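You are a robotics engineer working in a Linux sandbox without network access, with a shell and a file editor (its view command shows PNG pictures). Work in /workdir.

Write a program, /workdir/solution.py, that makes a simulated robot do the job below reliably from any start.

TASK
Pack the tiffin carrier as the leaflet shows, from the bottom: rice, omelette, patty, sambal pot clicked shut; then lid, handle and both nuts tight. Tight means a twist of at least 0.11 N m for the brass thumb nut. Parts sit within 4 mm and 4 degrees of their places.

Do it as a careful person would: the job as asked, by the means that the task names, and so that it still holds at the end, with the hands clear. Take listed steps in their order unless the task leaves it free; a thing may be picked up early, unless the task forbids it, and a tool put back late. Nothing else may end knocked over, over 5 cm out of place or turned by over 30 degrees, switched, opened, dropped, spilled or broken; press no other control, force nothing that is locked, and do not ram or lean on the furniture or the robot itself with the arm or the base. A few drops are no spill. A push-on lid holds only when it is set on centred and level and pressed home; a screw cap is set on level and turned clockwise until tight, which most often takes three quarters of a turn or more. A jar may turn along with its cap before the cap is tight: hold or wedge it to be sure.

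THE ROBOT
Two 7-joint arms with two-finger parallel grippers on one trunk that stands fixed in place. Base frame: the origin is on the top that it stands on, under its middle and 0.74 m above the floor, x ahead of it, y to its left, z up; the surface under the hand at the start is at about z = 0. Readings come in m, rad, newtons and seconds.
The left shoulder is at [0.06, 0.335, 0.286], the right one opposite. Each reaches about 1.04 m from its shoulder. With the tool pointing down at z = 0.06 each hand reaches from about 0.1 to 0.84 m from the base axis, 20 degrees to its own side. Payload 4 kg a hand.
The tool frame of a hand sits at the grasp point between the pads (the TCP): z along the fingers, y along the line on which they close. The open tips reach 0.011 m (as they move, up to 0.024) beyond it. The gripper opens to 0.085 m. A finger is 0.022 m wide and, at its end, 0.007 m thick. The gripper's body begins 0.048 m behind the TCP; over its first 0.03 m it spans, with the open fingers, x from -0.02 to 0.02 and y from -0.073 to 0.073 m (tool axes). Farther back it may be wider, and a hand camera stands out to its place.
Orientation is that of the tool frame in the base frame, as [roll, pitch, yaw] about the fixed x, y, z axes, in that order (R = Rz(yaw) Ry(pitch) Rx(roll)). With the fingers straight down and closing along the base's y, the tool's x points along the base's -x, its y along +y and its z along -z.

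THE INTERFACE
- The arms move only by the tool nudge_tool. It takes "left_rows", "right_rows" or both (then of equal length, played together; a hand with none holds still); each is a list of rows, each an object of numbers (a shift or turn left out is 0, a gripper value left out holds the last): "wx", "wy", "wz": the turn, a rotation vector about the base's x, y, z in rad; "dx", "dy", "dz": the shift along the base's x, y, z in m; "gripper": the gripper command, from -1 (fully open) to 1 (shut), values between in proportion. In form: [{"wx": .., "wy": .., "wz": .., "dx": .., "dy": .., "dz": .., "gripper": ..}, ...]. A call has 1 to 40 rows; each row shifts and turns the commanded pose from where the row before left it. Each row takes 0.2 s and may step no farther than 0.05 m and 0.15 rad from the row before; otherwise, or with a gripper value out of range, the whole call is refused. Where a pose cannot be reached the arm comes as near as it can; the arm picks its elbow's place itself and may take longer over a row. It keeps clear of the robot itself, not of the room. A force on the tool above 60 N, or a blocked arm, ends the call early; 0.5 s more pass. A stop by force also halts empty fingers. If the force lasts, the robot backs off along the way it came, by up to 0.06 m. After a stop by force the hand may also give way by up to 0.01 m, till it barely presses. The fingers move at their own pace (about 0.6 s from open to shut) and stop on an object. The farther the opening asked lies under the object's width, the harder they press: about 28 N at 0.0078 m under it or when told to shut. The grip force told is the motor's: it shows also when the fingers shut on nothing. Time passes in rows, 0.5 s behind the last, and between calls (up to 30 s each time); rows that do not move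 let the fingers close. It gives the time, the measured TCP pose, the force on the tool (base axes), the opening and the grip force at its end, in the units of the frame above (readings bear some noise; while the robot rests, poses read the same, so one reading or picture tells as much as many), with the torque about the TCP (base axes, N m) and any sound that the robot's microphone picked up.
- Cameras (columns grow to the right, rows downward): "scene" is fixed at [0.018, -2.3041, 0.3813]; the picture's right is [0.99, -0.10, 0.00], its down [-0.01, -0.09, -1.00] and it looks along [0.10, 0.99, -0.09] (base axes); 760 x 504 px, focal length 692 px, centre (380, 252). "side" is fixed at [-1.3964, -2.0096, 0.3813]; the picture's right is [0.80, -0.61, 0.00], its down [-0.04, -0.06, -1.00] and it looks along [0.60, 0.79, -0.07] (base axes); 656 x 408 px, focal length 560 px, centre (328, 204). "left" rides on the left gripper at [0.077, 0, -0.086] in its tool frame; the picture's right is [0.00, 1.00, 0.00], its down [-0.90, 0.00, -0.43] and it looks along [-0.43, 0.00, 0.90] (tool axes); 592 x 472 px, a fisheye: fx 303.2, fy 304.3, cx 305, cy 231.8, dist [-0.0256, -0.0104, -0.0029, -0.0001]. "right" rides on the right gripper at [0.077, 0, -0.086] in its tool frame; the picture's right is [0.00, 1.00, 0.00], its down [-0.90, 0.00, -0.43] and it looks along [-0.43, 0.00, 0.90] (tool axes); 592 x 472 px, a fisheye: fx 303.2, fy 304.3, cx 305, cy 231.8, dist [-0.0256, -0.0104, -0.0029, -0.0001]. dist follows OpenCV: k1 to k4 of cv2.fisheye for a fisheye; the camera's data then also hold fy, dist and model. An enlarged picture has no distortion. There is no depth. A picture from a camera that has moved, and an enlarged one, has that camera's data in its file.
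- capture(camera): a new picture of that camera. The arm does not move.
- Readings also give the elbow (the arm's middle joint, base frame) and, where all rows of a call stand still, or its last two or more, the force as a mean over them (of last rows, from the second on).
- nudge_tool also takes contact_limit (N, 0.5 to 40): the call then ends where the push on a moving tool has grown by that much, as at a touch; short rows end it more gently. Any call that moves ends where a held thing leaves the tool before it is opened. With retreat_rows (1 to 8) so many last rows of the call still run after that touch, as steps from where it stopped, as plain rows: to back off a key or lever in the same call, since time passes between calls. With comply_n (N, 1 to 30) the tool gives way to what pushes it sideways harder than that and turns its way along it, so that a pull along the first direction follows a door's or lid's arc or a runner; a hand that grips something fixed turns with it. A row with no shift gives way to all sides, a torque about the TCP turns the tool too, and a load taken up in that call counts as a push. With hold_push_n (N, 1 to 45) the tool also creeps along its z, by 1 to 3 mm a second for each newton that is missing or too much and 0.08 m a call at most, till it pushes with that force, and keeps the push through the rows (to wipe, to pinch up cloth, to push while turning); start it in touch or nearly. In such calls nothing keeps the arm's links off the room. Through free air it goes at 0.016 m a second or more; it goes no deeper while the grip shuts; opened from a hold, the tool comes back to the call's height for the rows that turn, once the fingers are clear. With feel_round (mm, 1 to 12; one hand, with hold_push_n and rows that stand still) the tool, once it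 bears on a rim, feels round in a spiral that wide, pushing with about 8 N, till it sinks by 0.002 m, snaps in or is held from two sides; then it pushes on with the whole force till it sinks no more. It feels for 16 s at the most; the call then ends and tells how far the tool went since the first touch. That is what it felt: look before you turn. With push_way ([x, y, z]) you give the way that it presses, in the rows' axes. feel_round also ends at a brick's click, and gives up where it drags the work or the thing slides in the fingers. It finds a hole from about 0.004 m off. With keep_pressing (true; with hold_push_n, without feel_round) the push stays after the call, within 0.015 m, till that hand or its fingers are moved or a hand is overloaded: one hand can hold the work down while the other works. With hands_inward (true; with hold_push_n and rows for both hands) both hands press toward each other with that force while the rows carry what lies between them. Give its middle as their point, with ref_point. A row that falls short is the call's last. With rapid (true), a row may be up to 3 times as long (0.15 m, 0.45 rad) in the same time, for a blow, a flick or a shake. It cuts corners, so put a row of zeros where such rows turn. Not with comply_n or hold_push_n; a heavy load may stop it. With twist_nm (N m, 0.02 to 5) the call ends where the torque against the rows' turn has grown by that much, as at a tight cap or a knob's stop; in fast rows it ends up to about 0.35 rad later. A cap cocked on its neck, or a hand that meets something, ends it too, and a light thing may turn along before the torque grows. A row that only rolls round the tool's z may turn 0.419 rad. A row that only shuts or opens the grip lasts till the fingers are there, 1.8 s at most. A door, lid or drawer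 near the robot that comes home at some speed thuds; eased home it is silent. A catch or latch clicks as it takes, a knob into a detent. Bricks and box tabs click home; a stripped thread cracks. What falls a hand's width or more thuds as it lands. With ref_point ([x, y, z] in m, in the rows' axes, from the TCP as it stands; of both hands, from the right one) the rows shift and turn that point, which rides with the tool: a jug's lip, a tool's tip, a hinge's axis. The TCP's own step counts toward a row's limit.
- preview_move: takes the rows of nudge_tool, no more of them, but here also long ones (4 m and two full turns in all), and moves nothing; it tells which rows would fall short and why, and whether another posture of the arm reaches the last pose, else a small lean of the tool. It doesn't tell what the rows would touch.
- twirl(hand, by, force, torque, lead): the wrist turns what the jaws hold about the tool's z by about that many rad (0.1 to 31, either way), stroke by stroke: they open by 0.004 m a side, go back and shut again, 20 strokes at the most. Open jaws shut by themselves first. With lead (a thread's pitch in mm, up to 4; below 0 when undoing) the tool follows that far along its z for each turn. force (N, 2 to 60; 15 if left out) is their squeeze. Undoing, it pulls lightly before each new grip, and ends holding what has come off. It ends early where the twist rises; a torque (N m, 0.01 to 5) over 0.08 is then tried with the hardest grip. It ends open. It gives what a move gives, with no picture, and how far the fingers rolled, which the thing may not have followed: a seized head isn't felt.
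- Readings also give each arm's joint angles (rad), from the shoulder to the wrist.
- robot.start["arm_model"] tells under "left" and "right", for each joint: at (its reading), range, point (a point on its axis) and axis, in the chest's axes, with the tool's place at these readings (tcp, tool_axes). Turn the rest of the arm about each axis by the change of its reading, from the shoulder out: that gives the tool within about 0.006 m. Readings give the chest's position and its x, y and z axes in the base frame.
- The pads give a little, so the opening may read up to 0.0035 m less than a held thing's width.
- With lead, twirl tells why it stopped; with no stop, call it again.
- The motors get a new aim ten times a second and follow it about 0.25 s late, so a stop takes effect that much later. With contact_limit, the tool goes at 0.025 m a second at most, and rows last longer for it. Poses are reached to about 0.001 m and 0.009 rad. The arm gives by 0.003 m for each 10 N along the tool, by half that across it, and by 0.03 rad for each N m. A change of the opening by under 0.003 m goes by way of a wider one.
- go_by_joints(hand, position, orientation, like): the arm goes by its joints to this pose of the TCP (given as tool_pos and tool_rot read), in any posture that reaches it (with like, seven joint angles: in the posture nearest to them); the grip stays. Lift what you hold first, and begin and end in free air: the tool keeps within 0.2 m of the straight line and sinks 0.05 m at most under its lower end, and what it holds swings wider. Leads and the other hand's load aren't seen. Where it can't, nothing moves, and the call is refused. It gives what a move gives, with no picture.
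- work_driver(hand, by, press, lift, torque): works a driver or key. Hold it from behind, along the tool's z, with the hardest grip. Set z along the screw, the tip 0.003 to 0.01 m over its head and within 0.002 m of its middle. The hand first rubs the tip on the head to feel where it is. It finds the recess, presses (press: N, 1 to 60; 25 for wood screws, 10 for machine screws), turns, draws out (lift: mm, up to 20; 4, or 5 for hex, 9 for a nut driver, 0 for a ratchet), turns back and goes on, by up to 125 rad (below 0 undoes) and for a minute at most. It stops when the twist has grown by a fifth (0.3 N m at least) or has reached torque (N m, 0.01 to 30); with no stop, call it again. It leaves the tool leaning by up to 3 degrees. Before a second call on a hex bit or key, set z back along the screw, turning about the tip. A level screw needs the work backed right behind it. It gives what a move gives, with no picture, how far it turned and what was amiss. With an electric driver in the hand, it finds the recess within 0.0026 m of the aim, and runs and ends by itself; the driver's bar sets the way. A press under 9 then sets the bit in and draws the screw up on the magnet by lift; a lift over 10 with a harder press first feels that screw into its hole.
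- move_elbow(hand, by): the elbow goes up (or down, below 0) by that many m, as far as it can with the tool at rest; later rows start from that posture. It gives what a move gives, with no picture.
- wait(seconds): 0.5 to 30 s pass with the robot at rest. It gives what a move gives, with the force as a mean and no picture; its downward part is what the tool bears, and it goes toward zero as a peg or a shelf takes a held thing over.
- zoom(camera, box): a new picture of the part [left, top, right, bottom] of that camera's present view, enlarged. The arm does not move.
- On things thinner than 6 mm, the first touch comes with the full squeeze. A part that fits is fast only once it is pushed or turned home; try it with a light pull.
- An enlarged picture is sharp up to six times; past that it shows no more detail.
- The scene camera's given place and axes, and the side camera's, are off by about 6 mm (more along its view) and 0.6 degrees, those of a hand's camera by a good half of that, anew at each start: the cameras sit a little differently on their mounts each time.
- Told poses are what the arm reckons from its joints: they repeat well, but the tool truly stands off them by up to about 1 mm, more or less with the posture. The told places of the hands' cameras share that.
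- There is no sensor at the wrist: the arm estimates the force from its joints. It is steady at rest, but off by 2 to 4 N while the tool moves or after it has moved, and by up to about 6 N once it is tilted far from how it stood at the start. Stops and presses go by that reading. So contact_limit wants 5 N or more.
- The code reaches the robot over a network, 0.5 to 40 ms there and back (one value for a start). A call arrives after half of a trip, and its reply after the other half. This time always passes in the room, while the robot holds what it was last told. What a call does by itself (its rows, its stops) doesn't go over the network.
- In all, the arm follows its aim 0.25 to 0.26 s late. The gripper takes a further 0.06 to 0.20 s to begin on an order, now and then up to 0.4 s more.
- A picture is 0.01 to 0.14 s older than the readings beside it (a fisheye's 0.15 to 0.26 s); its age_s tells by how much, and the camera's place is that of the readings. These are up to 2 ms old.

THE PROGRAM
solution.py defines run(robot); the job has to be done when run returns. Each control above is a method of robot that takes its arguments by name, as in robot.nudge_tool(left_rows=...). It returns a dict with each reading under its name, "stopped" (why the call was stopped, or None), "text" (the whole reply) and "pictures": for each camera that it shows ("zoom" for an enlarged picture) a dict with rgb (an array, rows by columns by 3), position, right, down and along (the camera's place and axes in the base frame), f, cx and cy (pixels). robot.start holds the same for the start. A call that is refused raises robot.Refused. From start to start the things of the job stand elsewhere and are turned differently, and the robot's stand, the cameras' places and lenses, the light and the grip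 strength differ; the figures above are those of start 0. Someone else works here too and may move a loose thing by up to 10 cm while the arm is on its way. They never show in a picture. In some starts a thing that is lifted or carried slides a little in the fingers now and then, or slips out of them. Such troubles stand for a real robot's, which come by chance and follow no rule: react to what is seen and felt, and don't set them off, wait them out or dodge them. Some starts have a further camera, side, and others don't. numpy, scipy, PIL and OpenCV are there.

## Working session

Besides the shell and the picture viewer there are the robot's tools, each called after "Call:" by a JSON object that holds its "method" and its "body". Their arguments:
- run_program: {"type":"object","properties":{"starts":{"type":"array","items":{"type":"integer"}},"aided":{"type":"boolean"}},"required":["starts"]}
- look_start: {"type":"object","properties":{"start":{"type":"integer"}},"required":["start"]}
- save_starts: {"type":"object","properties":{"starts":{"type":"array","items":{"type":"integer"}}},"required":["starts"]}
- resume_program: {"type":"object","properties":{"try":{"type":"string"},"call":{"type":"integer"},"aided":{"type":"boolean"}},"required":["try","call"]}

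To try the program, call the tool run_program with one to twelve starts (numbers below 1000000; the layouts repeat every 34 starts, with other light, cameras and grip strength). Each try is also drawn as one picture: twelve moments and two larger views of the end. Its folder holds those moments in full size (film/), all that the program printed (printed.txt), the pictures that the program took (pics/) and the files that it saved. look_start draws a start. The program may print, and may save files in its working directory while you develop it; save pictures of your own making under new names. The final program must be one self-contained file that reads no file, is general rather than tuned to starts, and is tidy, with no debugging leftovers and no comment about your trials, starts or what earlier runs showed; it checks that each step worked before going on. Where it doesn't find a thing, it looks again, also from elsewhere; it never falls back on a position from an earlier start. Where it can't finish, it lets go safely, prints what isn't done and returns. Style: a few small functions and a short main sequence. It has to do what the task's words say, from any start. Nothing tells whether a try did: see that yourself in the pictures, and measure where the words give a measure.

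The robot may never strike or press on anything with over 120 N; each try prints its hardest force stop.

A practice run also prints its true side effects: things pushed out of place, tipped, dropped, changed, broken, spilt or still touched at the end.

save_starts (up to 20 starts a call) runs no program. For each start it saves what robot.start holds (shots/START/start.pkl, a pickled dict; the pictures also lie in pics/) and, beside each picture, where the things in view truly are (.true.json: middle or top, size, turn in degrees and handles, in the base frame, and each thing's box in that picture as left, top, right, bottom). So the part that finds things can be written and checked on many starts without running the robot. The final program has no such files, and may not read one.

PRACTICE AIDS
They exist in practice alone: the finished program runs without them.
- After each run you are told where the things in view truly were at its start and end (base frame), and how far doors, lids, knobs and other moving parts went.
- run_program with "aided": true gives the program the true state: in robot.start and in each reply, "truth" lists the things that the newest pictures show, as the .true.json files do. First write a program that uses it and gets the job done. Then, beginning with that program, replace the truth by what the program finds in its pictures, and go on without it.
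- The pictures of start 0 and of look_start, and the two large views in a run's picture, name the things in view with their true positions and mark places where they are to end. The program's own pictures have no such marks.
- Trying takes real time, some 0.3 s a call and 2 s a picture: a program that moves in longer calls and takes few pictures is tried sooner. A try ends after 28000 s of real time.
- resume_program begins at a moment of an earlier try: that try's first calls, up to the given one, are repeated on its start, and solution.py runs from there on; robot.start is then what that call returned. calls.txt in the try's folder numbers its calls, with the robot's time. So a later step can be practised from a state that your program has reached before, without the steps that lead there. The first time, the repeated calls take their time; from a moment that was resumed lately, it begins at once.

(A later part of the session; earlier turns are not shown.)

```bash
cd /workdir; cat src/50_parts.py src/60_scene.py
```

```text
# ---------------------------------------------------------------- the parts (mm; origin: middle of the foot)

ROD_X, ROD_TOP = 66.0, 222.0


def tin_outline(eye):
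    rows = [tube(circle(53.6, 44.9, 60, bulge=1.22))]
    for x in (ROD_X, -ROD_X):
        top, hole_top, hole_foot = circle(9, 37.9, 24, x), circle(4.55, 37.9, 24, x), circle(4.55, 33.8, 24, x)
        ear = np.vstack([top[~facing(eye, top, -10) & (abs(top[:, 0]) > 61)],
                         hole_top[facing(eye, hole_top, -20)], hole_foot[~facing(eye, hole_foot, 20)]])
        rows.append(not_behind(eye, ear, 55, 0, 46))
    return np.vstack(rows)


def lid_outline(eye):
    outer, inner, foot = circle(26.9, 23, 36), circle(24.2, 23, 36), circle(26.9, 11.7, 36)
    return np.vstack([not_behind(eye, tube(circle(54.5, 6.1, 60, bulge=1.1)), 27, 10, 23),
                      outer[~facing(eye, outer, 0)], inner[facing(eye, inner, 0)], foot[facing(eye, foot, 0)]])


def rice_outline(eye):
    profile = np.array([(27, 0.5), (28.7, 3), (28.6, 11), (27, 20), (25.1, 25), (21.5, 28), (8, 30.5)])
    slopes = np.r_[-90, np.degrees(np.arctan2(-np.diff(profile[:, 0]), np.diff(profile[:, 1]))), 90]
    return np.vstack([corner(eye, circle(radius, z, 60, bulge=0.01), below, above)
                      for (radius, z), below, above in zip(profile, slopes, slopes[1:])])


def pot_outline(eye):
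    return np.vstack([not_behind(eye, drum(eye, 24, 0, 17), 20.5, 17, 24), circle(20.5, 23.8, 36),
                      circle(17.4, 23.8, 36)])


def nut_outline(eye):
    rows = [drum(eye, 12.7, 4.5, 16), not_behind(eye, drum(eye, 7.5, 0, 4.5), 12.7, 4.5, 16)]
    return np.vstack(rows + [circle(3.7, 16, 16)] * int(eye[2] > 40))


def handle_outline(eye):
    rows = [tube(line((-18, 0, 46.3), (18, 0, 46.3), 6, bulge=2.9))]
    for side in (1, -1):
        rows += [line((-76, side * 11.9, 11.3), (76, side * 11.9, 11.3), 20),
                 line((side * 79.6, -10, 11.3), (side * 79.6, 10, 11.3), 10)]
        if eye[2] > 0.9 * abs(eye[0] - side * ROD_X):
            rows.append(circle(3.8, 11.6, 20, side * ROD_X))
    return np.vstack(rows)


def tip_outline(eye):
    """The threaded end of a rod, with the origin at its very top."""
    return np.vstack([circle(2, 0, 24), corner(eye, circle(2.95, -1.5, 24, bulge=0.01), 0, 45), flanks(eye, 3, -12, -2, 8)])


def frame_outline(eye):
    rods = [flanks(eye, 2.7, 30, ROD_TOP, 16, x) for x in (ROD_X, -ROD_X)]
    lugs = [line((side * 60, y, 6), (side * 75, y, 6), 5) for side in (1, -1) for y in (10.5, -10.5)]
    return np.vstack([circle(56, 9, 48), *rods, *lugs])


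def hue(centre, width, strength):
    """A test of how much colours (lightness, red over green, green over blue) are of a hue."""
    def likeness(colours):
        angle = np.degrees(np.arctan2(colours[..., 2], colours[..., 1]))
        vivid = np.clip(2 * np.hypot(colours[..., 1], colours[..., 2]) / strength - 1, 0, 1)
        return vivid * np.exp(-0.5 * ((angle - centre) / width) ** 2)
    return likeness


def white(colours):
    return 0.7 * colours[..., 0] - 0.42 * np.hypot(colours[..., 1], colours[..., 2])


def grey(colours):
    return np.clip(1.2 - 1.5 * np.hypot(colours[..., 1], colours[..., 2]), 0, 1)


def rings(*sizes, x=0.0):
    """Surface points on circles of (radius, height)."""
    return np.vstack([circle(radius, z, int(radius / 1.5) + 4, x)[:, :3] for radius, z in sizes]) * MM


def at_rods(*sizes):
    return np.vstack([rings(*sizes, x=x) for x in (ROD_X, -ROD_X)])


@dataclass(frozen=True, eq=False)
class Kind:
    name: str
    radius: float
    height: float
    outline: Callable
    likeness: Callable
    cloud: np.ndarray
    span: float = 0.0       # width between the pads
    tips: float = 0.0       # height of the fingertips over the foot
    length: float = 0.0     # half the straight stretch of a long part
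    holes: float = None     # height at which the rods enter it
    is_round: bool = True
    is_soft: bool = False


def food(name, radius, height, likeness, span):
    return Kind(name, radius, height, lambda eye: drum(eye, radius, 0, height, 3), likeness,
                rings((radius, 0), (radius, height)), span, 6, is_soft=True)


GREEN, YELLOW = hue(147, 35, 0.8), hue(82, 12, 1.9)
FRAME = Kind("frame", 56, ROD_TOP, frame_outline, grey,
             np.vstack([rings((56, 0), (56, 9)), at_rods(*[(3, z) for z in range(2, 223, 20)])]), is_round=False)
TIN = Kind("tin", 55, 46, tin_outline, GREEN,
           np.vstack([rings((50, 0), (55, 23), (55, 46), (51.5, 46)), at_rods((9, 38))]), 3.6, 20,
           holes=34, is_round=False)
LID = Kind("lid", 55.5, 23, lid_outline, GREEN, rings((54, 0), (55.5, 7), (27, 23)), 53.8, 14)
HANDLE = Kind("handle", 12, 49, handle_outline, hue(38, 12, 1.2),
              np.vstack([lattice((80, 12, 0), 4) + UP * z for z in (0, 0.012)] + [lattice((30, 0, 0), 5) + UP * 0.049]),
              24, 3, length=68, holes=0, is_round=False)
RICE = replace(food("rice", 28.2, 31, white, 56.5), outline=rice_outline)
OMELETTE = food("omelette", 27.9, 16.7, YELLOW, 55.7)
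PATTY = food("patty", 25.85, 20.7, hue(54, 10, 1.6), 51.7)
POT = Kind("sambal pot", 24, 24, pot_outline, hue(18, 14, 1.7), rings((24, 0), (24, 17), (20.5, 24)), 48, 6)
POT_LID = Kind("pot lid", 24, 11, lambda eye: drum(eye, 24, 0, 11, 0.8), white, rings((24, 0), (24, 11)), 48, 2.5)
NUT = Kind("nut", 12.7, 16, nut_outline, YELLOW, rings((7.5, 0), (12.7, 4.5), (12.7, 16)), 25.3, 4, holes=0)
FILLINGS = (RICE, OMELETTE, PATTY, POT, POT_LID)

# The parts from the bottom up, each with its seat: along the line of the rods, and over the frame's foot.
ORDER = [(TIN, 0, 4.5), (RICE, 0, 9), (TIN, 0, 46.5), (OMELETTE, 0, 51), (TIN, 0, 88.5), (PATTY, 0, 93), (TIN, 0, 130.5),
         (POT, 0, 135), (POT_LID, 0, 152), (LID, 0, 173), (HANDLE, 0, 196), (NUT, ROD_X, 215), (NUT, -ROD_X, 215)]


@dataclass(eq=False)
class Part:
    kind: Kind
    place: np.ndarray

    @property
    def middle(self):
        return apply(self.place, UP * self.kind.height * MM / 2)

    @property
    def cloud(self):
        return apply(self.place, self.kind.cloud)

    @property
    def size(self):
        return np.linalg.norm(self.cloud - self.middle, axis=1).max()


# ---------------------------------------------------------------- the worktop seen from above

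CELL, CHART_LEVEL = 0.0025, 0.02
GRID = np.stack(np.meshgrid(np.arange(-0.1, 0.8, CELL), np.arange(-1.0, 1.0, CELL), 0.0, indexing="ij"), -1)[:, :, 0]
BOARD_TOP, BOARD_HALF, WORKTOP_HALF = 0.008, np.array([0.16, 0.45]), np.array([0.385, 0.635])
POSTS = [rings(*[(55, z) for z in range(0, 361, 30)]) + (x, y, 0) for x, y in ((0.06, 0.335), (0.06, -0.335), (0, 0))]
LEAFLET = np.linspace((-0.0965, 0, 0), (0.056, 0, 0.265), 25)[:, None] + lattice((0, 210, 0), 15)


def from_above(view, height):
    """The view redrawn on a level plane: log colours, and where they are seen."""
    points = GRID + UP * height
    return view.colours(points), view.shows(points)


def board_outline(eye):
    x, y = BOARD_HALF / MM
    return np.vstack([edge for side in (1, -1) for edge in (
        line((side * x, -y, 8), (side * x, y, 8), 60), line((-x, side * y, 8), (x, side * y, 8), 30))])


def leaflet_outline(eye):
    sides = [line((-96.5, y, 2), (55, y, 264), 20) for y in (-210, 210)]
    return np.vstack([line((-96.5, -210, 2), (-96.5, 210, 2), 40), *sides])


def find_board(views):
    """The beige board is warmer in colour than the worktop round it."""
    def band(margin):
        offsets = np.abs(np.mgrid[-70:71, -186:187].transpose(1, 2, 0)) * CELL
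        return np.all(offsets < BOARD_HALF + margin, axis=-1).astype(np.float32)

    response = 0
    for view in views:
        colours, seen = from_above(view, BOARD_TOP)
        warmth = colours[..., 0] - colours[..., 2]
        warmth = np.clip(warmth, *np.percentile(warmth[seen], (20, 70)))
        warmth = np.where(seen, (warmth - warmth[seen].mean()) / warmth[seen].std(), 0).astype(np.float32)
        response += cv2.filter2D(warmth, -1, 2 * band(0) - band(0.014) - band(-0.014), borderType=cv2.BORDER_CONSTANT)
    middle = pose(GRID.reshape(-1, 3)[response.argmax()])
    return best(fit(views, board_outline, middle @ turn(z=angle), (15, 15, 0, 0, 0, 3), (12, 8, 5, 4, 3))
                for angle in (-0.04, 0, 0.04))[0]


def find_leaflet(views, board):
    guesses = [board @ shift(0.29) @ turn(z=angle) for angle in (-0.04, 0, 0.04)]
    return search(views, leaflet_outline, guesses, lattice((20, 120, 0), 5), (10, 10, 0, 0, 0, 3), (6, 5, 4, 3))[0]


def chart(views, board, screens):
    """The views joined into one map of lightness and two tints, scaled by the worktop's and the board's colours."""
    local = np.abs(apply(inverse(board), GRID)[..., :2])
    on_board, on_worktop = np.all(local < BOARD_HALF, axis=-1), np.all(local < WORKTOP_HALF - 0.01, axis=-1)
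    total = weights = 0
    for view in views:
        colours, seen = from_above(view, CHART_LEVEL)
        seen = (seen & on_worktop).astype(np.uint8)
        for points in screens:
            stretch = (view.eye[2] - CHART_LEVEL) / np.maximum(view.eye[2] - points[:, 2:], 0.03)
            cells = (view.eye + (points - view.eye) * stretch - GRID[0, 0])[:, 1::-1] / CELL
            cv2.fillConvexPoly(seen, cv2.convexHull(cells.astype(np.int32)), 0)
        if min(seen[on_board].sum(), seen[~on_board].sum()) < 300:
            continue
        colours -= np.median(colours[(seen > 0) & ~on_board], axis=0)
        beige = np.median(colours[(seen > 0) & on_board], axis=0)
        steepness = view.eye[2] / np.linalg.norm(GRID - view.eye, axis=-1)
        weight = np.minimum(cv2.distanceTransform(seen, cv2.DIST_L2, 3) / 10, 1) ** 2 * steepness ** 20
        total += weight[..., None] * (colours - beige[1]) / max(beige[0] - beige[2], 0.1)
        weights += weight
    if np.isscalar(weights):
        return np.full(GRID.shape, np.nan)
    return total / np.where(weights > 0, weights, np.nan)[..., None] @ np.array([[0, 1, 0], [1, -1, 1], [0, 0, -1]])


def blobs(colours, kind):
    """For each cell of a chart, how much it is like the middle of such a part, and the part's heading."""
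    likeness = np.nan_to_num(kind.likeness(colours)).astype(np.float32)
    x, y = np.mgrid[-40:41, -40:41] * CELL / MM
    headings, sectors = (np.arange(12) * np.pi / 12, 2) if kind.length else ([0.0], 6)
    responses = []
    for angle in headings:
        along, across = x * np.cos(angle) + y * np.sin(angle), y * np.cos(angle) - x * np.sin(angle)
        outside = np.hypot(along - np.clip(along, -kind.length, kind.length), across) - kind.radius
        sector = np.arctan2(across, along) % (2 * np.pi) // (2 * np.pi / sectors)
        steps = []
        for index in range(sectors):
            inner, outer = ((sector == index) & (abs(outside - middle) < 5) for middle in (-7, 8))
            steps.append(cv2.filter2D(likeness, -1, inner / inner.sum() - outer / outer.sum()))
        responses.append(np.mean(steps, axis=0) / 2 + np.min(steps, axis=0) / 2)
    return np.max(responses, axis=0), np.take(headings, np.argmax(responses, axis=0))


class Scene:
    """What is known of the worktop and of the things on it."""

    def __init__(self, board):
        self.board, self.leaflet = board, None
        self.frame, self.loose, self.stack = None, [], []
        self.mishaps, self.misses = [], []      # tool poses where a step failed; parts that a close look did not show

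    @property
    def to_pack(self):
        return [kind for kind, _, _ in ORDER[len(self.stack):]]

    @property
    def seat(self):
        """Where the next part belongs; a filling goes in the middle of what it rests on."""
        kind, x, z = ORDER[len(self.stack)]
        middle = self.stack[-1].place[:2, 3] if kind in FILLINGS else (x * MM, 0)
        return self.frame.place @ shift(*middle, z * MM)

    def is_on_carrier(self, part):
        return gap(part.place, self.frame.place) < 0.075

    def add_to_stack(self, part):
        self.loose.remove(part)
        self.stack.append(Part(part.kind, inverse(self.frame.place) @ part.place))
        self.mishaps, self.misses = [], []

    def ground(self, points, margin=0.0):
        local = np.abs(apply(inverse(self.board), points)[..., :2])
        return BOARD_TOP * np.all(local < BOARD_HALF + margin, axis=-1)

    def berth(self, side):
        """Where the hand of this side waits while the other one works."""
        spot = apply(self.board, (0, side * 0.485, 0.38))
        return spot if side > 0 else np.minimum(spot, (1, -0.62, 1))

    def fixtures(self):
        return [apply(self.leaflet, LEAFLET.reshape(-1, 3)), *POSTS]

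    def carrier(self):
        return np.vstack([self.frame.cloud] + [apply(self.frame.place, part.cloud) for part in self.stack])

    def lying(self, kind, middle, yaw, tilt=0.0, toward=UP):
        """The pose of a part that rests on the ground, tilted toward a level direction."""
        axis = tilt * np.cross(UP, toward)
        place = pose(middle) @ turn(*axis) @ turn(z=yaw) @ shift(z=-kind.height * MM / 2)
        points = apply(place, kind.cloud)
        return shift(z=np.max(self.ground(points, -MM) - points[:, 2])) @ place

    def resting(self, kind, middle, yaw, doubt=0.0):
        """The ways in which a part may rest here: flat, or tipped over the board's edge."""
        local = apply(inverse(self.board), middle)[:2]
        beyond = np.abs(local) - BOARD_HALF
        outward = np.sign(local) * (np.maximum(beyond, 0) if beyond.max() > 0 else beyond == beyond.max())
        outward = self.board[:3, :2] @ unit(outward)
        overhang = np.linalg.norm(np.maximum(beyond, 0)) + min(beyond.max(), 0)
        foot = kind.cloud[kind.cloud[:, 2] == 0]
        extent = np.max(foot @ turn(z=yaw)[:3, :3].T @ outward)
        places = []
        for over in sorted({overhang - doubt, overhang, overhang + doubt}, key=lambda value: abs(value - overhang)):
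            tilt = np.arctan2(BOARD_TOP, over + extent) if 0 < over < extent else 0.0
            places.append(self.lying(kind, middle + (over - overhang) * outward, yaw, tilt, outward))
        return places

    def postures(self, part):
        """The ways in which a part may lie near the place where it was seen."""
        kind, places = part.kind, [part.place]
        if not self.is_on_carrier(part):
            places += self.resting(kind, part.middle, heading(part.place), 0.003)
        if kind is NUT and len(places) > 1:
            places += [self.lying(kind, part.middle, 0, tilt, turn(z=angle)[:3, 0])
                       for tilt in (0.4, 0.85, np.pi / 2) for angle in np.arange(18) * np.pi / 9]
        return [place @ turn(z=angle) for place in places for angle in np.arange(-2, 3) * 0.035
                if angle == 0 or not kind.is_round]

    def rod_tips(self):
        """The rod that the next seat lies on, or else both."""
        offset = ORDER[len(self.stack)][1]
        return apply(self.frame.place, [(x * MM, 0, ROD_TOP * MM) for x in ([offset] if offset else [ROD_X, -ROD_X])])

    def follow(self, expected, seen):
        """Moves the frame so that one or two of its points come to where they were seen."""
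        before, after = ((tips[-1] - tips[0])[:2] @ (1, 1j) for tips in (expected, seen))
        angle = np.angle(after / before) if len(seen) > 1 else 0.0
        self.frame.place = (shift(*np.mean(seen, axis=0)[:2]) @ turn(z=angle)
                            @ shift(*-np.mean(expected, axis=0)[:2]) @ self.frame.place)

    def recognise(self, kind, views, middle, yaw):
        """Fits a part's outline to wide views near a spot."""
        yaws = [yaw] if kind.is_round else yaw + (np.arange(-2, 3) if kind.length else np.arange(36)) * np.pi / 36
        guesses = [self.resting(kind, middle, angle)[0] for angle in yaws]
        views = sorted(views, key=lambda view: np.linalg.norm(view.eye - middle))[:2]
        span = 8 + kind.radius / 5
        return search(views, kind.outline, guesses, lattice((span, span, 0), 2.5),
                      (6, 6, 1, 1, 1, 0 if kind.is_round else 4), (3, 2.5, 2.5), tries=3)

    def find_carrier(self, views):
        """Finds the packed frame again, by its rods and the uppermost wide part."""
        top = [part for part in self.stack if part.kind in (TIN, LID, HANDLE)][-1]
        level = top.place[2, 3] / MM

        def outline(eye):
            rods = [flanks(eye, 2.7, min(level + top.kind.height, ROD_TOP - 20), ROD_TOP, 16, x) for x in (ROD_X, -ROD_X)]
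            return np.vstack([top.kind.outline(eye - UP * level) + (0, 0, level, 0, 0, 0, 0), *rods])

        views = sorted(views, key=lambda view: gap(view.camera, self.frame.place))[:2]
        if fit(views, outline, self.frame.place, (2, 2, 0, 0, 0, 1), (3, 2.5, 2))[1] > 0.4:
            return self.frame.place
        place, score = search(views, outline, [self.frame.place @ turn(z=0.07 * step) for step in range(-8, 9)],
                              lattice((110, 110, 0), 3), (6, 6, 0, 0, 0, 4), (3, 2.5, 2), tries=10)
        return place if score > 0.4 else self.frame.place

    def find(self, kinds, views):
        """The parts of these kinds (the bigger ones first) that the views show."""
        screens = self.fixtures() + ([self.carrier()] if self.stack else [])
        colours = chart(views, self.board, screens)
        responses = {kind: blobs(colours, kind) for kind in set(kinds)}
        for miss in self.misses:
            if miss.kind in responses:
                responses[miss.kind][0][np.linalg.norm((GRID - miss.middle)[..., :2], axis=-1) < 0.02] -= 0.1
        free, spots = np.ones(GRID.shape[:2], bool), []
        for kind in kinds + [kind for kind in kinds if kind.likeness is white]:
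            response, headings = responses[kind]
            cell = np.unravel_index((response * free).argmax(), free.shape)
            if response[cell] > 0.2:
                spots.append(cell)
                local = apply(inverse(pose(GRID[cell]) @ turn(z=headings[cell])), GRID)
                along = np.maximum(abs(local[..., 0]) - kind.length * MM, 0)
                free &= np.hypot(along, local[..., 1]) > (kind.radius + 11) * MM
        fits = {(kind, cell): self.recognise(kind, views, GRID[cell], headings[cell])
                for kind, (response, headings) in responses.items() for cell in spots if response[cell] > 0.2}
        merits = np.array([[min(responses[kind][0][cell], 0.6) + fits[kind, cell][1] if (kind, cell) in fits else 0
                            for cell in spots] for kind in kinds])
        return [Part(kinds[row], fits[kinds[row], spots[column]][0])
                for row, column in zip(*linear_sum_assignment(merits, maximize=True)) if merits[row, column] > 0.5]
```

```bash
cd /workdir; cat src/70_plan.py src/75_handle.py
```

```text
# ---------------------------------------------------------------- choosing grips and ways

TRAVEL_HEIGHT, SIGHT_GAP = 0.33, 0.025
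WIDE_GAP, NARROW_GAP = 0.016, 0.009     # by how much the fingers open wider than a part
BACK = shift(z=-0.05)                   # from a grip to where the fingers are clear
CORNERS = np.indices((2, 2, 2)).reshape(3, -1).T


def hold_on(kind, pitch=0.0, along=0.0, side=0, angle=0.0):
    """A tool pose in a part's frame, leaning about the line on which the fingers close."""
    tips = kind.tips * MM / (2 if pitch and kind.is_soft else 1) + 0.004 * abs(np.sin(pitch))
    return (turn(z=angle) @ shift(along, side * 0.053, tips) @ turn(y=pitch)
            @ shift(-0.007 * np.sign(pitch), 0, tip_reach(kind.span * MM)) @ FINGERS_DOWN)


def plain_holds(kind):
    """Holds that suit the carrier. A tin is pinched by its wall, a little away from the ear on the camera's side."""
    return [hold_on(kind, side=side, angle=-0.21 * side) for side in ((1, -1) if kind is TIN else (0,))]


def odd_holds(kind, place):
    """Holds for a part in an awkward place, each with the hold that stands in for it when setting the part down."""
    if kind is NUT and lean(place) > 1.0:
        deep = shift(z=tip_reach(kind.span * MM) - 0.004) @ FINGERS_DOWN
        return [(shift(z=0.01) @ turn(y=sign * pitch) @ deep,
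                 shift(z=0.0118) @ turn(y=sign * np.pi / 4) @ shift(z=tip_reach(kind.span * MM)) @ FINGERS_DOWN)
                for pitch in (0.8, 1.0, 1.2) for sign in (1, -1)]
    pitches = (0, 0.2, -0.2, 0.4, -0.4, 0.6, -0.6, 0.78, -0.78)
    if kind is TIN:
        holds = [hold_on(kind, pitch, 0, side, angle)
                 for pitch in pitches[:5] for side in (1, -1) for angle in (0.7, 0, -0.7)]
    else:
        alongs = (0, 0.045, -0.045) if kind is HANDLE else (0,)
        holds = [hold_on(kind, pitch, along) for pitch in pitches for along in alongs]
    return list(zip(holds, holds))


def spins(kind):
    return [turn(z=angle) for angle in np.arange(0, 360, 10 if kind.is_round else 180) * np.pi / 180]


def aligned(kind, place, hold, tool):
    """The grip on a part that is turned most nearly as this tool pose."""
    angle = heading(inverse(place) @ tool @ inverse(hold))
    return place @ turn(z=angle if kind.is_round else np.pi * np.round(angle / np.pi)) @ hold


def load_box(kind, hold):
    points = apply(inverse(hold), kind.cloud)
    return np.array([[points.min(axis=0), points.max(axis=0)]])


class Planner:
    """Judges tool poses for one part among the things that stand round it."""

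    def __init__(self, scene, part=None):
        self.scene, self.part = scene, part

    @cached_property
    def points(self):
        others = [other.cloud for other in self.scene.loose if other is not self.part]
        return np.vstack([*self.scene.fixtures(), self.scene.carrier(), *others])

    @property
    def opening(self):
        return NARROW_GAP if self.scene.is_on_carrier(self.part) else WIDE_GAP

    def room(self, tool, boxes):
        """The free space round boxes that ride with the tool."""
        corners = apply(tool, boxes[:, CORNERS, np.arange(3)].reshape(-1, 3))
        to_walls = WORKTOP_HALF - apply(inverse(self.scene.board), corners)[:, :2]
        to_ground = corners[:, 2] - self.scene.ground(corners, 2 * MM)
        return min(clearance(tool, boxes, self.points), to_walls.min() - 0.005, 6 * to_ground.min())

    def can_reach(self, arm, tool):
        """Whether the arm gets to a pose, well clear of its own post and of the other arm at its berth."""
        if arm.posture(tool) is None:
            return False
        berth = pose(self.scene.berth(-arm.side)) @ FINGERS_DOWN
        own, other = skeleton(arm.shoulder, tool), np.vstack(skeleton(arm.shoulder * (1, -1, 1), berth))
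        return (gap(tool, berth) > 0.24 and cdist(np.vstack(own), other).min() > 0.135
                and clearance(tool, hand_boxes(OPEN), np.vstack([own[0], other])) > 0.08)

    def aloft(self, arm, tool):
        """A pose over this one from which the arm can swing: within reach and away from the walls."""
        lifted = at_height(tool, max(TRAVEL_HEIGHT, tool[2, 3]))
        for spot in (lifted, plumb(lifted)):
            wrist = arm.wrist(spot)
            spare = np.sqrt((LONGEST - 0.015) ** 2 - wrist[2] ** 2) / np.linalg.norm(wrist[:2]) - 1
            spot = shift(*wrist[:2] * min(spare, 0)) @ spot
            excess = np.maximum(apply(inverse(self.scene.board), spot[:3, 3])[:2] + 0.15 - WORKTOP_HALF, 0)
            spot = pose(-self.scene.board[:3, :2] @ excess) @ spot
            if arm.posture(spot) is not None:
                break
        return spot

    def way_up(self, arm, tool):
        """From a working pose straight up as far as the arm goes, then to where it can swing."""
        steps = (at_height(tool, height) for height in np.arange(TRAVEL_HEIGHT, tool[2, 3], -0.015))
        return next((step for step in steps if arm.posture(step) is not None), tool), self.aloft(arm, tool)

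    def merit(self, arm, tool, hold, opening, lowest=0.15):
        """Free space on the way to a pose, less a little for drawbacks; minus infinity if the pose won't do."""
        if lean(tool) > 0.95 or tool[2, 2] > 0 or not self.can_reach(arm, tool):
            return -np.inf
        kind, hand = self.part.kind, hand_boxes(self.part.kind.span * MM + opening)
        room = self.room(tool, hand)
        raised, aloft = self.way_up(arm, tool @ BACK)
        if room < 0.002 or raised[2, 3] < lowest or not (self.can_reach(arm, raised) and self.can_reach(arm, aloft)):
            return -np.inf
        loaded = np.vstack([hand, load_box(kind, hold)])
        room = min(room, self.room(tool @ BACK, hand),
                   *(self.room(raised + share * (aloft - raised), loaded) for share in (0, 0.5)))
        failures = sum(gap(tool, bad) < 0.1 and np.linalg.norm(difference(tool, bad)[3:]) < 0.35
                       for bad in self.scene.mishaps)
        drawbacks = 0.002 * abs(arm.posture(tool)[6]) + 0.01 * lean(tool) + 0.006 * failures
        return min(room, 0.015) - drawbacks if room > 0.002 else -np.inf

    def options(self, arm, place, hold, opening, lowest=0.15):
        """The usable tool poses for a part at a place, the best first."""
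        tools = [place @ spin @ hold for spin in spins(self.part.kind)]
        found = [(tool, self.merit(arm, tool, hold, opening, lowest)) for tool in tools]
        return sorted((option for option in found if option[1] > -np.inf), key=lambda option: -option[1])

    def vantage(self, arm, tool, boxes, targets):
        """The tool pose shifted so that its camera sees all these points, from as nearly overhead as can be."""
        overhead = np.mean(targets, axis=0) - (tool @ arm.mount)[:3, 3]
        for offset in sorted(lattice((140, 140, 0), 10), key=np.linalg.norm):
            spot = shift(*(overhead + offset)[:2]) @ tool
            sight = View(arm.lens, spot @ arm.mount, spot, np.delete(boxes, (10, 11), axis=0))
            if sight.shows(targets).all() and self.can_reach(arm, spot) and self.room(spot, boxes) > 0.012:
                return spot
        return None

    def seating(self, arm, hold):
        """The best tool pose for the part's seat, the poses from which to sight the carrier first, and its merit."""
        kind, tips = self.part.kind, self.scene.rod_tips()
        height = tips[0][2] + SIGHT_GAP + hold[2, 3]
        boxes = np.vstack([hand_boxes(kind.span * MM), load_box(kind, hold)])
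        for tool, merit in self.options(arm, self.scene.seat, hold, NARROW_GAP, height)[:5]:
            over = at_height(tool, height)
            sights = [over] if kind in FILLINGS else [self.vantage(arm, over, boxes, tip + lattice((14, 14, 0), 14))
                                                      for tip in tips]
            if all(sight is not None for sight in sights):
                return tool, sights, merit
        return None

    def picks(self, arm, hold):
        return [(tool, merit - 0.05 * max(np.linalg.norm(arm.wrist(tool)) - 0.5, 0))
                for tool, merit in self.options(arm, self.part.place, hold, self.opening)[:1]]

    def free_spot(self, arm, hold, next_arm):
        """A tool pose that sets the part down on a clear flat spot, handy for the next arm."""
        kind = self.part.kind
        size = np.linalg.norm(kind.cloud[:, :2], axis=1).max()
        spots = apply(self.scene.board, lattice((260, 520, 0), 20))
        spots = spots[self.scene.ground(spots, size + 0.02) == self.scene.ground(spots, -size)]
        clear = KDTree(self.points[:, :2]).query(spots[:, :2])[0] - size
        strain = sum(np.abs(np.linalg.norm(spots[:, :2] - each.shoulder[:2], axis=1) - 0.42) for each in (arm, next_arm))
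        distance = np.linalg.norm(spots - self.part.middle, axis=1)
        for index in np.argsort(0.15 * strain + 0.08 * distance - np.minimum(clear, 0.07))[:20]:
            for yaw in np.arange(1 if kind.is_round else 4) * np.pi / 4 if clear[index] > 0.02 else ():
                place = self.scene.lying(kind, spots[index], yaw)
                found = self.options(arm, place, hold, WIDE_GAP)
                if found and any(self.options(next_arm, place, plain, WIDE_GAP) for plain in plain_holds(kind)):
                    return found[0][0]
        return None

    def plan(self, arms):
        """An arm, a hold and the tool's pose at the part; and a spot to set it down, if one hold won't do it all."""
        kind = self.part.kind
        holds = plain_holds(kind)
        if kind in FILLINGS and self.scene.is_on_carrier(self.part):
            holds += [hold_on(kind, along=along) for along in (0.007, -0.007)]
        placers = [(arm, hold, found[2]) for arm in arms for hold in holds if (found := self.seating(arm, hold))]
        direct = [((arm, hold, tool, None), min(merit, seating + 0.008))
                  for arm, hold, seating in placers for tool, merit in self.picks(arm, hold)]
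        if direct:
            return best(direct)[0]
        relayed = [((arm, hold, tool, stand_in), merit) for hold, stand_in in odd_holds(kind, self.part.place)
                   for arm in arms for tool, merit in self.picks(arm, hold)]
        for (arm, hold, tool, stand_in), _ in sorted(relayed, key=lambda option: -option[1]):
            for placer, _, _ in sorted(placers, key=lambda option: option[0] is not arm):
                if (spot := self.free_spot(arm, stand_in, placer)) is not None:
                    return arm, hold, tool, spot
        raise Trouble(f"there is no way to take hold of the {kind.name}")


# ---------------------------------------------------------------- looking closely, gripping, fastening

OVERSHOOT, SEAT_TOLERANCE = 0.003, 0.003
TIGHT = 0.16


def close_view(arm, part, margin):
    view = arm.look(part.middle, part.size + margin)
    return view.smoothed(part.middle, 0.0025) if part.kind.is_soft else view


def reaches(kind):
    return (2, 1.5, 1, 1) if kind.is_soft else (2, 1.5, 1, 0.7, 0.5)


def locate(arm, kind, guesses, span=9, screens=()):
    """The pose of a resting part within so many mm of the guesses, seen from close by."""
    view = close_view(arm, Part(kind, guesses[0]), span * MM)
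    view = replace(view, screens=[*view.screens, *screens])
    slack = (3, 3, 2, 8, 8, 0) if kind is NUT else (3, 3, 0.7, 1.5, 1.5, 0 if kind.is_round else 4)
    place, score = search([view], kind.outline, guesses, lattice((span, span, 0), 1), slack, reaches(kind), tries=8)
    if score < 0.4:
        raise Missing(f"the {kind.name} is not where it was")
    return place


def locate_rod(arm, sight, tip):
    arm.move(sight)
    for span in (8, 20):
        place, score = search([arm.look(tip, (span + 12) * MM)], tip_outline, [pose(tip)],
                              lattice((span, span, 0), 0.3), (2, 2, 0.5, 0, 0, 0), (0.5, 0.4, 0.3, 0.2))
        if score > 0.4:
            return place[:3, 3]
    raise Missing("the carrier is not where it was")


def check_grip(arm, kind):
    if not arm.is_holding or abs(arm.width - kind.span * MM) > (0.006 if kind.is_soft else 0.0025):
        raise Trouble(f"the fingers have no proper hold on the {kind.name}")


def hold_seen(arm, kind, hold):
    """How the part really sits between the fingers."""
    place = arm.tool @ inverse(hold)
    view = close_view(arm, Part(kind, place), 0.008)
    check_grip(arm, kind)
    guesses = [arm.tool @ turn(y=angle) @ inverse(hold) for angle in ((0,) if kind.is_soft else (0, 0.1, -0.1))]
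    slack = (2, 0.5, 2, 0, 0, 0) if kind.is_soft else (2, 0.5, 2, 1, 2, 0 if kind.is_round else 2)
    results = [fit([view], kind.outline, place, slack, (3, *reaches(kind))),
               search([view], kind.outline, guesses, lattice((6, 0, 8), 1) @ arm.tool[:3, :3].T, slack, reaches(kind))]
    place, score = results[int(results[1][1] > results[0][1] + 0.05)]
    if score < 0.3:
        raise Trouble(f"the {kind.name} does not show between the fingers")
    return inverse(place) @ arm.tool


def move_in(arm, grip):
    """Brings the open fingers round a part, along their own direction."""
    arm.settle(grip @ BACK)
    arm.move(grip, 0.005, contact_limit=9)
    arm.settle(grip)


def squeeze(arm, kind):
    """Grips a hard part fully, and food just firmly enough to carry it."""
    for width in kind.span * MM - np.arange(0.0018, 0.008, 0.0005) if kind.is_soft else ():
        arm.set_grip(width + 0.0052)
        arm.set_grip(width)
        if arm.reading("grip_force") > 3.0:
            break
    if not kind.is_soft:
        arm.set_grip(0.0)
    check_grip(arm, kind)


def lower(arm, kind, goal):
    """Brings the held part down to its rest, food without pressing it."""
    if kind.is_soft:
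        arm.move(shift(z=0.0015) @ goal, 0.005)
    else:
        arm.feel(shift(z=-OVERSHOOT) @ goal)


def line_up(arm, kind, hold, tool, place, height):
    """Brings the held part exactly over a place, its foot at this height; returns the hold and the goal."""
    arm.move(at_height(tool, height + hold[2, 3]), 0.008, contact_limit=9)
    hold = hold_seen(arm, kind, hold)
    tool = aligned(kind, place, hold, tool)
    if lean(tool) > 0.3:
        raise Trouble(f"the {kind.name} has turned in the fingers")
    arm.settle(at_height(tool, height + hold[2, 3]))
    return hold, tool


def thread(arm, kind, hold):
    """Lets the rods into the holes, and sees that they have not pushed the part askew."""
    arm.feel(shift(z=-0.011) @ arm.tool)
    change = difference(inverse(hold_seen(arm, kind, hold)), inverse(hold))
    if np.linalg.norm(change[:3]) > 0.003 or np.linalg.norm(change[3:5]) > 0.05:
        raise Trouble(f"the {kind.name} has caught on a rod")


def click_shut(arm):
    """Presses the pot lid home, feeling for the rim if it does not click at once."""
    arm.nudge(np.zeros(6), 6, hold_push_n=20, may_stop=True)
    if "snap" not in arm.sounds:
        arm.nudge(np.zeros(6), 6, hold_push_n=25, feel_round=3, may_stop=True)
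    if "snap" not in arm.sounds:
        raise Trouble("the pot lid did not click")


def screw_down(arm):
    """Turns the nut between the fingers, a stroke at a time, until it takes the full twist."""
    stop = None
    for _ in range(20):
        arm.roll_to(-1.5)
        arm.settle(plumb(arm.tool))
        if stop := arm.act("twirl", may_stop=True, hand=arm.hand, by=2.8, force=20, torque=TIGHT, lead=1.0):
            break
    if "torque asked for" not in str(stop):
        raise Trouble(f"the nut did not tighten: {stop or 'it turns freely'}")
```

```bash
cd /workdir; cat src/80_job.py; cat dev/build.sh dev/ex8.py dev/ex10.py dev/ed.py
```

```text
# ---------------------------------------------------------------- the job

PLAINEST_FIRST = [TIN, LID, HANDLE, OMELETTE, PATTY, POT, NUT, FRAME, RICE, POT_LID]
ATTEMPTS = 8


@dataclass
class Load:
    """A part in a hand: the tool's pose in the part's frame, and where the tool took it up."""
    arm: Arm
    part: Part
    hold: np.ndarray
    origin: np.ndarray


class Job:
    def __init__(self, robot):
        self.arms = [Arm(robot, hand) for hand in HANDS]
        self.scene = Scene(find_board([arm.view(arm.lens) for arm in self.arms]))
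        self.load = None
        self.lookout = None     # the arm, part and pose of a trip to the carrier that is not yet finished

    # ---- moving about

    def station(self, arm, point):
        """A pose high over the worktop, with the camera on the inner side."""
        return Planner(self.scene).aloft(arm, pose(point) @ turn(z=arm.side * np.pi / 2) @ FINGERS_DOWN)

    def rise(self, arm):
        for tool in Planner(self.scene).way_up(arm, arm.tool):
            arm.move(tool, 0.04)

    def park(self, arm):
        spot = self.station(arm, self.scene.berth(arm.side))
        if gap(arm.tool, spot) > 0.02 or arm.tool[2, 3] < TRAVEL_HEIGHT:
            self.rise(arm)
            arm.swing(spot)

    def park_both(self):
        for arm in self.arms:
            self.park(arm)

    def go_to(self, arm, tool, width=None):
        """Clears the other arm away, swings over a pose and comes down to it."""
        self.park(next(other for other in self.arms if other is not arm))
        if np.any(abs(difference(tool, arm.tool)) > 20 * GRAIN):
            raised, aloft = Planner(self.scene).way_up(arm, tool)
            self.rise(arm)
            arm.swing(aloft)
            arm.move(raised)
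        arm.move(tool, width=width)
        if width is not None and abs(arm.width - width) > 0.002:
            arm.set_grip(width)

    # ---- finding the things

    def calibrate(self):
        for arm in self.arms:
            arm.calibrate()

    def overview(self, x, y):
        views, (left, right) = [], self.arms
        for arm, reach in ((right, 0.44), (left, 0.14), (left, 0.36), (right, 0.16)):
            self.rise(arm)
            arm.swing(self.station(arm, apply(self.scene.board, (x, arm.side * (reach + y), 0.41))))
            views.append(arm.look())
        return views

    def survey(self):
        """Looks over the whole worktop, and again from elsewhere while anything is missing."""
        scene, views = self.scene, []
        kinds = sorted(scene.to_pack + [FRAME] * (not scene.stack), key=PLAINEST_FIRST.index)
        for x, y in ((0.02, 0), (-0.06, 0.06)):
            views += self.overview(x, y)
            scene.board = fit(views, board_outline, scene.board, (10, 10, 0, 0, 0, 2), (6, 4, 3, 2))[0]
            scene.leaflet = find_leaflet(views, scene.board)
            if scene.stack:
                scene.frame.place = scene.find_carrier(views)
            parts = scene.find(kinds, views)
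            if len(parts) == len(kinds) and not scene.misses:
                break
        scene.loose = [part for part in parts if part.kind is not FRAME]
        scene.frame = next((part for part in parts if part.kind is FRAME), scene.frame)
        if scene.frame is None:
            raise Trouble("the frame is not to be seen")

    def next_part(self):
        scene, kind = self.scene, self.scene.to_pack[0]
        parts = [part for part in scene.loose if part.kind is kind]
        if not parts:
            raise Trouble(f"the {kind.name} is not to be seen")
        return min(parts, key=lambda part: (not scene.is_on_carrier(part),
                                            apply(inverse(scene.board), part.middle)[1] < 0, part.middle[0]))

    def sight_carrier(self, sights):
        """Measures where the carrier stands: by what a filling is to rest on, or else by the tips of the rods."""
        scene, load = self.scene, self.load
        if load.part.kind in FILLINGS:
            base, place = scene.stack[-1].kind, scene.frame.place @ scene.stack[-1].place
            load.arm.move(sights[0])
            found = locate(load.arm, base, [place], screens=load_box(load.part.kind, load.hold))
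            scene.follow([place[:3, 3]], [found[:3, 3]])
        else:
            tips = scene.rod_tips()
            scene.follow(tips, [locate_rod(load.arm, sight, tip) for sight, tip in zip(sights, tips)])

    # ---- carrying the things

    def reach(self, arm, part, hold, tool):
        """Finds a part again from close by and puts the open fingers round it; False if it takes a new plan."""
        planner = Planner(self.scene, part)
        self.go_to(arm, tool @ BACK, part.kind.span * MM + planner.opening)
        try:
            part.place = locate(arm, part.kind, self.scene.postures(part))
        except Missing:
            self.scene.misses.append(replace(part))
            raise
        grip = aligned(part.kind, part.place, hold, tool)
        if np.any(abs(difference(grip, tool)) > 25 * GRAIN) or planner.merit(arm, grip, hold, planner.opening) == -np.inf:
            return False
        move_in(arm, grip)
        return True

    def lift(self, arm, part, hold):
        squeeze(arm, part.kind)
        self.load = Load(arm, part, hold, arm.tool)
        arm.move(arm.tool @ BACK, 0.01)
        check_grip(arm, part.kind)

    def release(self):
        load, self.load = self.load, None
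        load.part.place = load.arm.tool @ inverse(load.hold)
        load.arm.set_grip(load.part.kind.span * MM + NARROW_GAP)
        load.arm.move(load.arm.tool @ BACK, 0.015)

    def set_down(self, spot):
        arm, part = self.load.arm, self.load.part
        self.go_to(arm, shift(z=0.05) @ spot @ BACK)
        if not any(arm.feel(tool, 0.008) for tool in (spot @ BACK, shift(z=0.012) @ spot)):
            lower(arm, part.kind, spot)
        self.release()
        part.place = self.scene.resting(part.kind, part.middle, heading(part.place))[0]

    def fetch(self, part):
        """Takes a part in a hold that suits its seat, by way of a free spot if need be."""
        for _ in range(ATTEMPTS):
            arm, hold, tool, spot = Planner(self.scene, part).plan(self.arms)
            if self.reach(arm, part, hold, tool):
                self.lift(arm, part, hold)
                if spot is None:
                    return
                self.set_down(spot)
        raise Trouble(f"the {part.kind.name} could not be taken up")

    def carry_over(self):
        """Brings the held part over the carrier and sights it; returns the tool's rough pose at the seat."""
        load, planner = self.load, Planner(self.scene, self.load.part)
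        seating = planner.seating(load.arm, load.hold)
        if seating is None:
            raise Trouble(f"the {load.arm.hand} arm has no way to the carrier")
        tool, sights, _ = seating
        self.lookout = load.arm, load.part, at_height(tool, sights[0][2, 3])
        self.go_to(load.arm, planner.way_up(load.arm, sights[0])[0])
        load.hold = hold_seen(load.arm, load.part.kind, load.hold)
        self.sight_carrier(sights)
        return tool

    def mount(self, tool):
        """Lowers the held part onto its seat, lets go and looks where it sits."""
        load, seat, rod_top = self.load, self.scene.seat, self.scene.rod_tips()[0][2]
        arm, kind = load.arm, load.part.kind
        first_touch = seat[2, 3] + 0.008 if kind.holes is None else rod_top - kind.holes * MM
        for height in (rod_top + SIGHT_GAP, first_touch + 0.004):
            load.hold, tool = line_up(arm, kind, load.hold, tool, seat, height)
        if kind in (TIN, HANDLE):
            thread(arm, kind, load.hold)
        lower(arm, kind, tool)
        if kind is POT_LID:
            click_shut(arm)
        elif abs(arm.tool[2, 3] - tool[2, 3]) > SEAT_TOLERANCE:
            raise Trouble(f"the {kind.name} does not come to its seat")
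        self.release()
        load.part.place = locate(arm, kind, [load.part.place])

    def tighten(self, nut):
        """Screws a nut down and sees that it has come to the handle."""
        arm, hold = self.lookout[0], hold_on(NUT)
        grip = aligned(NUT, upright(nut.place), hold, arm.tool)
        self.go_to(arm, grip @ BACK, NUT.span * MM + NARROW_GAP)
        move_in(arm, grip)
        screw_down(arm)
        place = arm.tool @ inverse(hold)
        arm.move(arm.tool @ BACK, 0.015)
        nut.place = locate(arm, NUT, [place])
        if nut.place[2, 3] > self.scene.seat[2, 3] - 0.0035:
            raise Trouble("the nut has seized above the handle")

    def is_seated(self, part):
        if part.kind is POT_LID:
            return self.scene.is_on_carrier(part) and any("snap" in arm.sounds for arm in self.arms)
        return gap(part.place, self.scene.seat) < 0.003

    def pack_next(self):
        """Brings the next part to its seat and fastens it, if it is a nut."""
        part = self.next_part()
        for _ in range(ATTEMPTS):
            if self.is_seated(part):
                if part.kind is NUT:
                    self.tighten(part)
                self.scene.add_to_stack(part)
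                self.lookout = None
                return
            self.fetch(part)
            self.mount(self.carry_over())
        raise Trouble(f"the {part.kind.name} does not stay on its seat")

    # ---- when something goes wrong

    def let_go(self):
        """Sets a load that is still held back where it came from, and frees fingers that grip anything else."""
        for arm in self.arms:
            arm.act("wait", seconds=0.5)
            if self.load and self.load.arm is arm and arm.is_holding:
                self.set_down(self.load.origin)
            elif arm.is_holding:
                arm.set_grip(arm.width + NARROW_GAP)
        self.load = None

    def find_on_carrier(self):
        """Looks whether the part that was on its way there is on the carrier now."""
        (arm, part, tool), scene = self.lookout, self.scene
        self.go_to(arm, tool, OPEN)
        guesses = [shift(z=-depth) @ scene.seat for depth in ((0, 0.003, 0.006) if part.kind is NUT else (0,))]
        try:
            part.place = locate(arm, part.kind, guesses, 24 if part.kind in FILLINGS else 5)
        except Missing:
            return False
        scene.loose = [other for other in scene.loose if other is not part] + [part]
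        return True

    def recover(self):
        self.let_go()
        if not (self.lookout and self.find_on_carrier()):
            self.park_both()
            self.survey()

    def insist(self, step):
        """Does a step; after any trouble it looks at everything anew and tries again."""
        for attempt in range(ATTEMPTS):
            try:
                if attempt:
                    self.recover()
                return step()
            except Trouble as trouble:
                print(f"Trouble: {trouble}")
                self.scene.mishaps += [arm.tool for arm in self.arms]
        raise Trouble("too many attempts")

    def withdraw(self):
        for step in (self.let_go, self.park_both):
            try:
                step()
            except Trouble as trouble:
                print(f"The hands may not be clear: {trouble}")


def run(robot):
    job = Job(robot)
    try:
        job.insist(job.calibrate)
        job.insist(job.survey)
        while job.scene.to_pack:
            job.insist(job.pack_next)
        print("The carrier is packed and both nuts are tight.")
    except Trouble:
        print("Not done:", ", ".join(kind.name for kind in job.scene.to_pack))
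    job.withdraw()
#!/bin/bash
# build.sh experiment.py : src + harness + experiment
cd /workdir; cat src/*.py dev/harness.py "$@" > solution.py; python -m py_compile solution.py && wc -l solution.py
OVERSHOOT,SEAT_TOLERANCE=.006,.006
OVERSHOOT,SEAT_TOLERANCE=.006,.006
_add=Scene.add_to_stack; JOB=[None]
hook(Job,'calibrate',before=lambda s:JOB.__setitem__(0,s))
def probe_carrier(tag,arm,tool):
    job=JOB[0]; scene=job.scene; kind=scene.to_pack[0]
    try:
        job.go_to(arm,tool,OPEN)
        locate0(arm,kind,[shift(z=-d)@scene.seat for d in ((0,.003,.006) if kind is NUT else (0,))],24 if kind in FILLINGS else 5)
    except Missing: pass
    say('ONCARRIER',tag,kind.name.replace(' ','_'),'%.2f'%SC[0],'gap %.1f'%(gap(SC[1],scene.seat)*1e3))
locate0=locate
def add(scene,part):
    arm,_,tool=JOB[0].lookout
    probe_carrier('pos',arm,tool); _add(scene,part)
    if scene.to_pack and scene.to_pack[0] is not NUT: probe_carrier('neg',arm,tool)
Scene.add_to_stack=add
def twist_probe(job,nut):
    place=job.scene.frame.place@nut.place; arm=min(job.arms,key=lambda a:gap(a.tool,place)); hold=hold_on(NUT)
    grip=aligned(NUT,upright(place),hold,arm.tool); job.go_to(arm,grip@BACK,NUT.span*MM+NARROW_GAP)
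    grip=aligned(NUT,upright(locate(arm,NUT,[place])),hold,grip); move_in(arm,grip); arm.roll_to(0); arm.set_grip(0)
    arm.act('wait',seconds=1); t0=arm.reading('torque')[2]; h0=heading(arm.tool); o=[]
    for i in range(10):
        arm.nudge(np.r_[0,0,0,0,0,-.012],1,rest=3,may_stop=True); t=arm.reading('torque')[2]-t0; o.append('%.1f:%.2f'%(np.degrees(heading(arm.tool)-h0),t))
        if abs(t)>.25: break
    say('TWIST',*o); arm.set_grip(NUT.span*MM+NARROW_GAP); arm.move(arm.tool@BACK,.015)
_wd=Job.withdraw
def wd(job):
    if not job.scene.to_pack:
        try:
            for nut in job.scene.stack[:-3:-1]: twist_probe(job,nut)
        except Trouble as e: say('probe failed',e)
    _wd(job)
Job.withdraw=wd
def sub(p,a,b,n=1):
    p='/workdir/src/'+p; s=open(p).read(); assert s.count(a)>=1,(p,a); assert n!=1 or s.count(a)==1,(p,'many',a); open(p,'w').write(s.replace(a,b))
```

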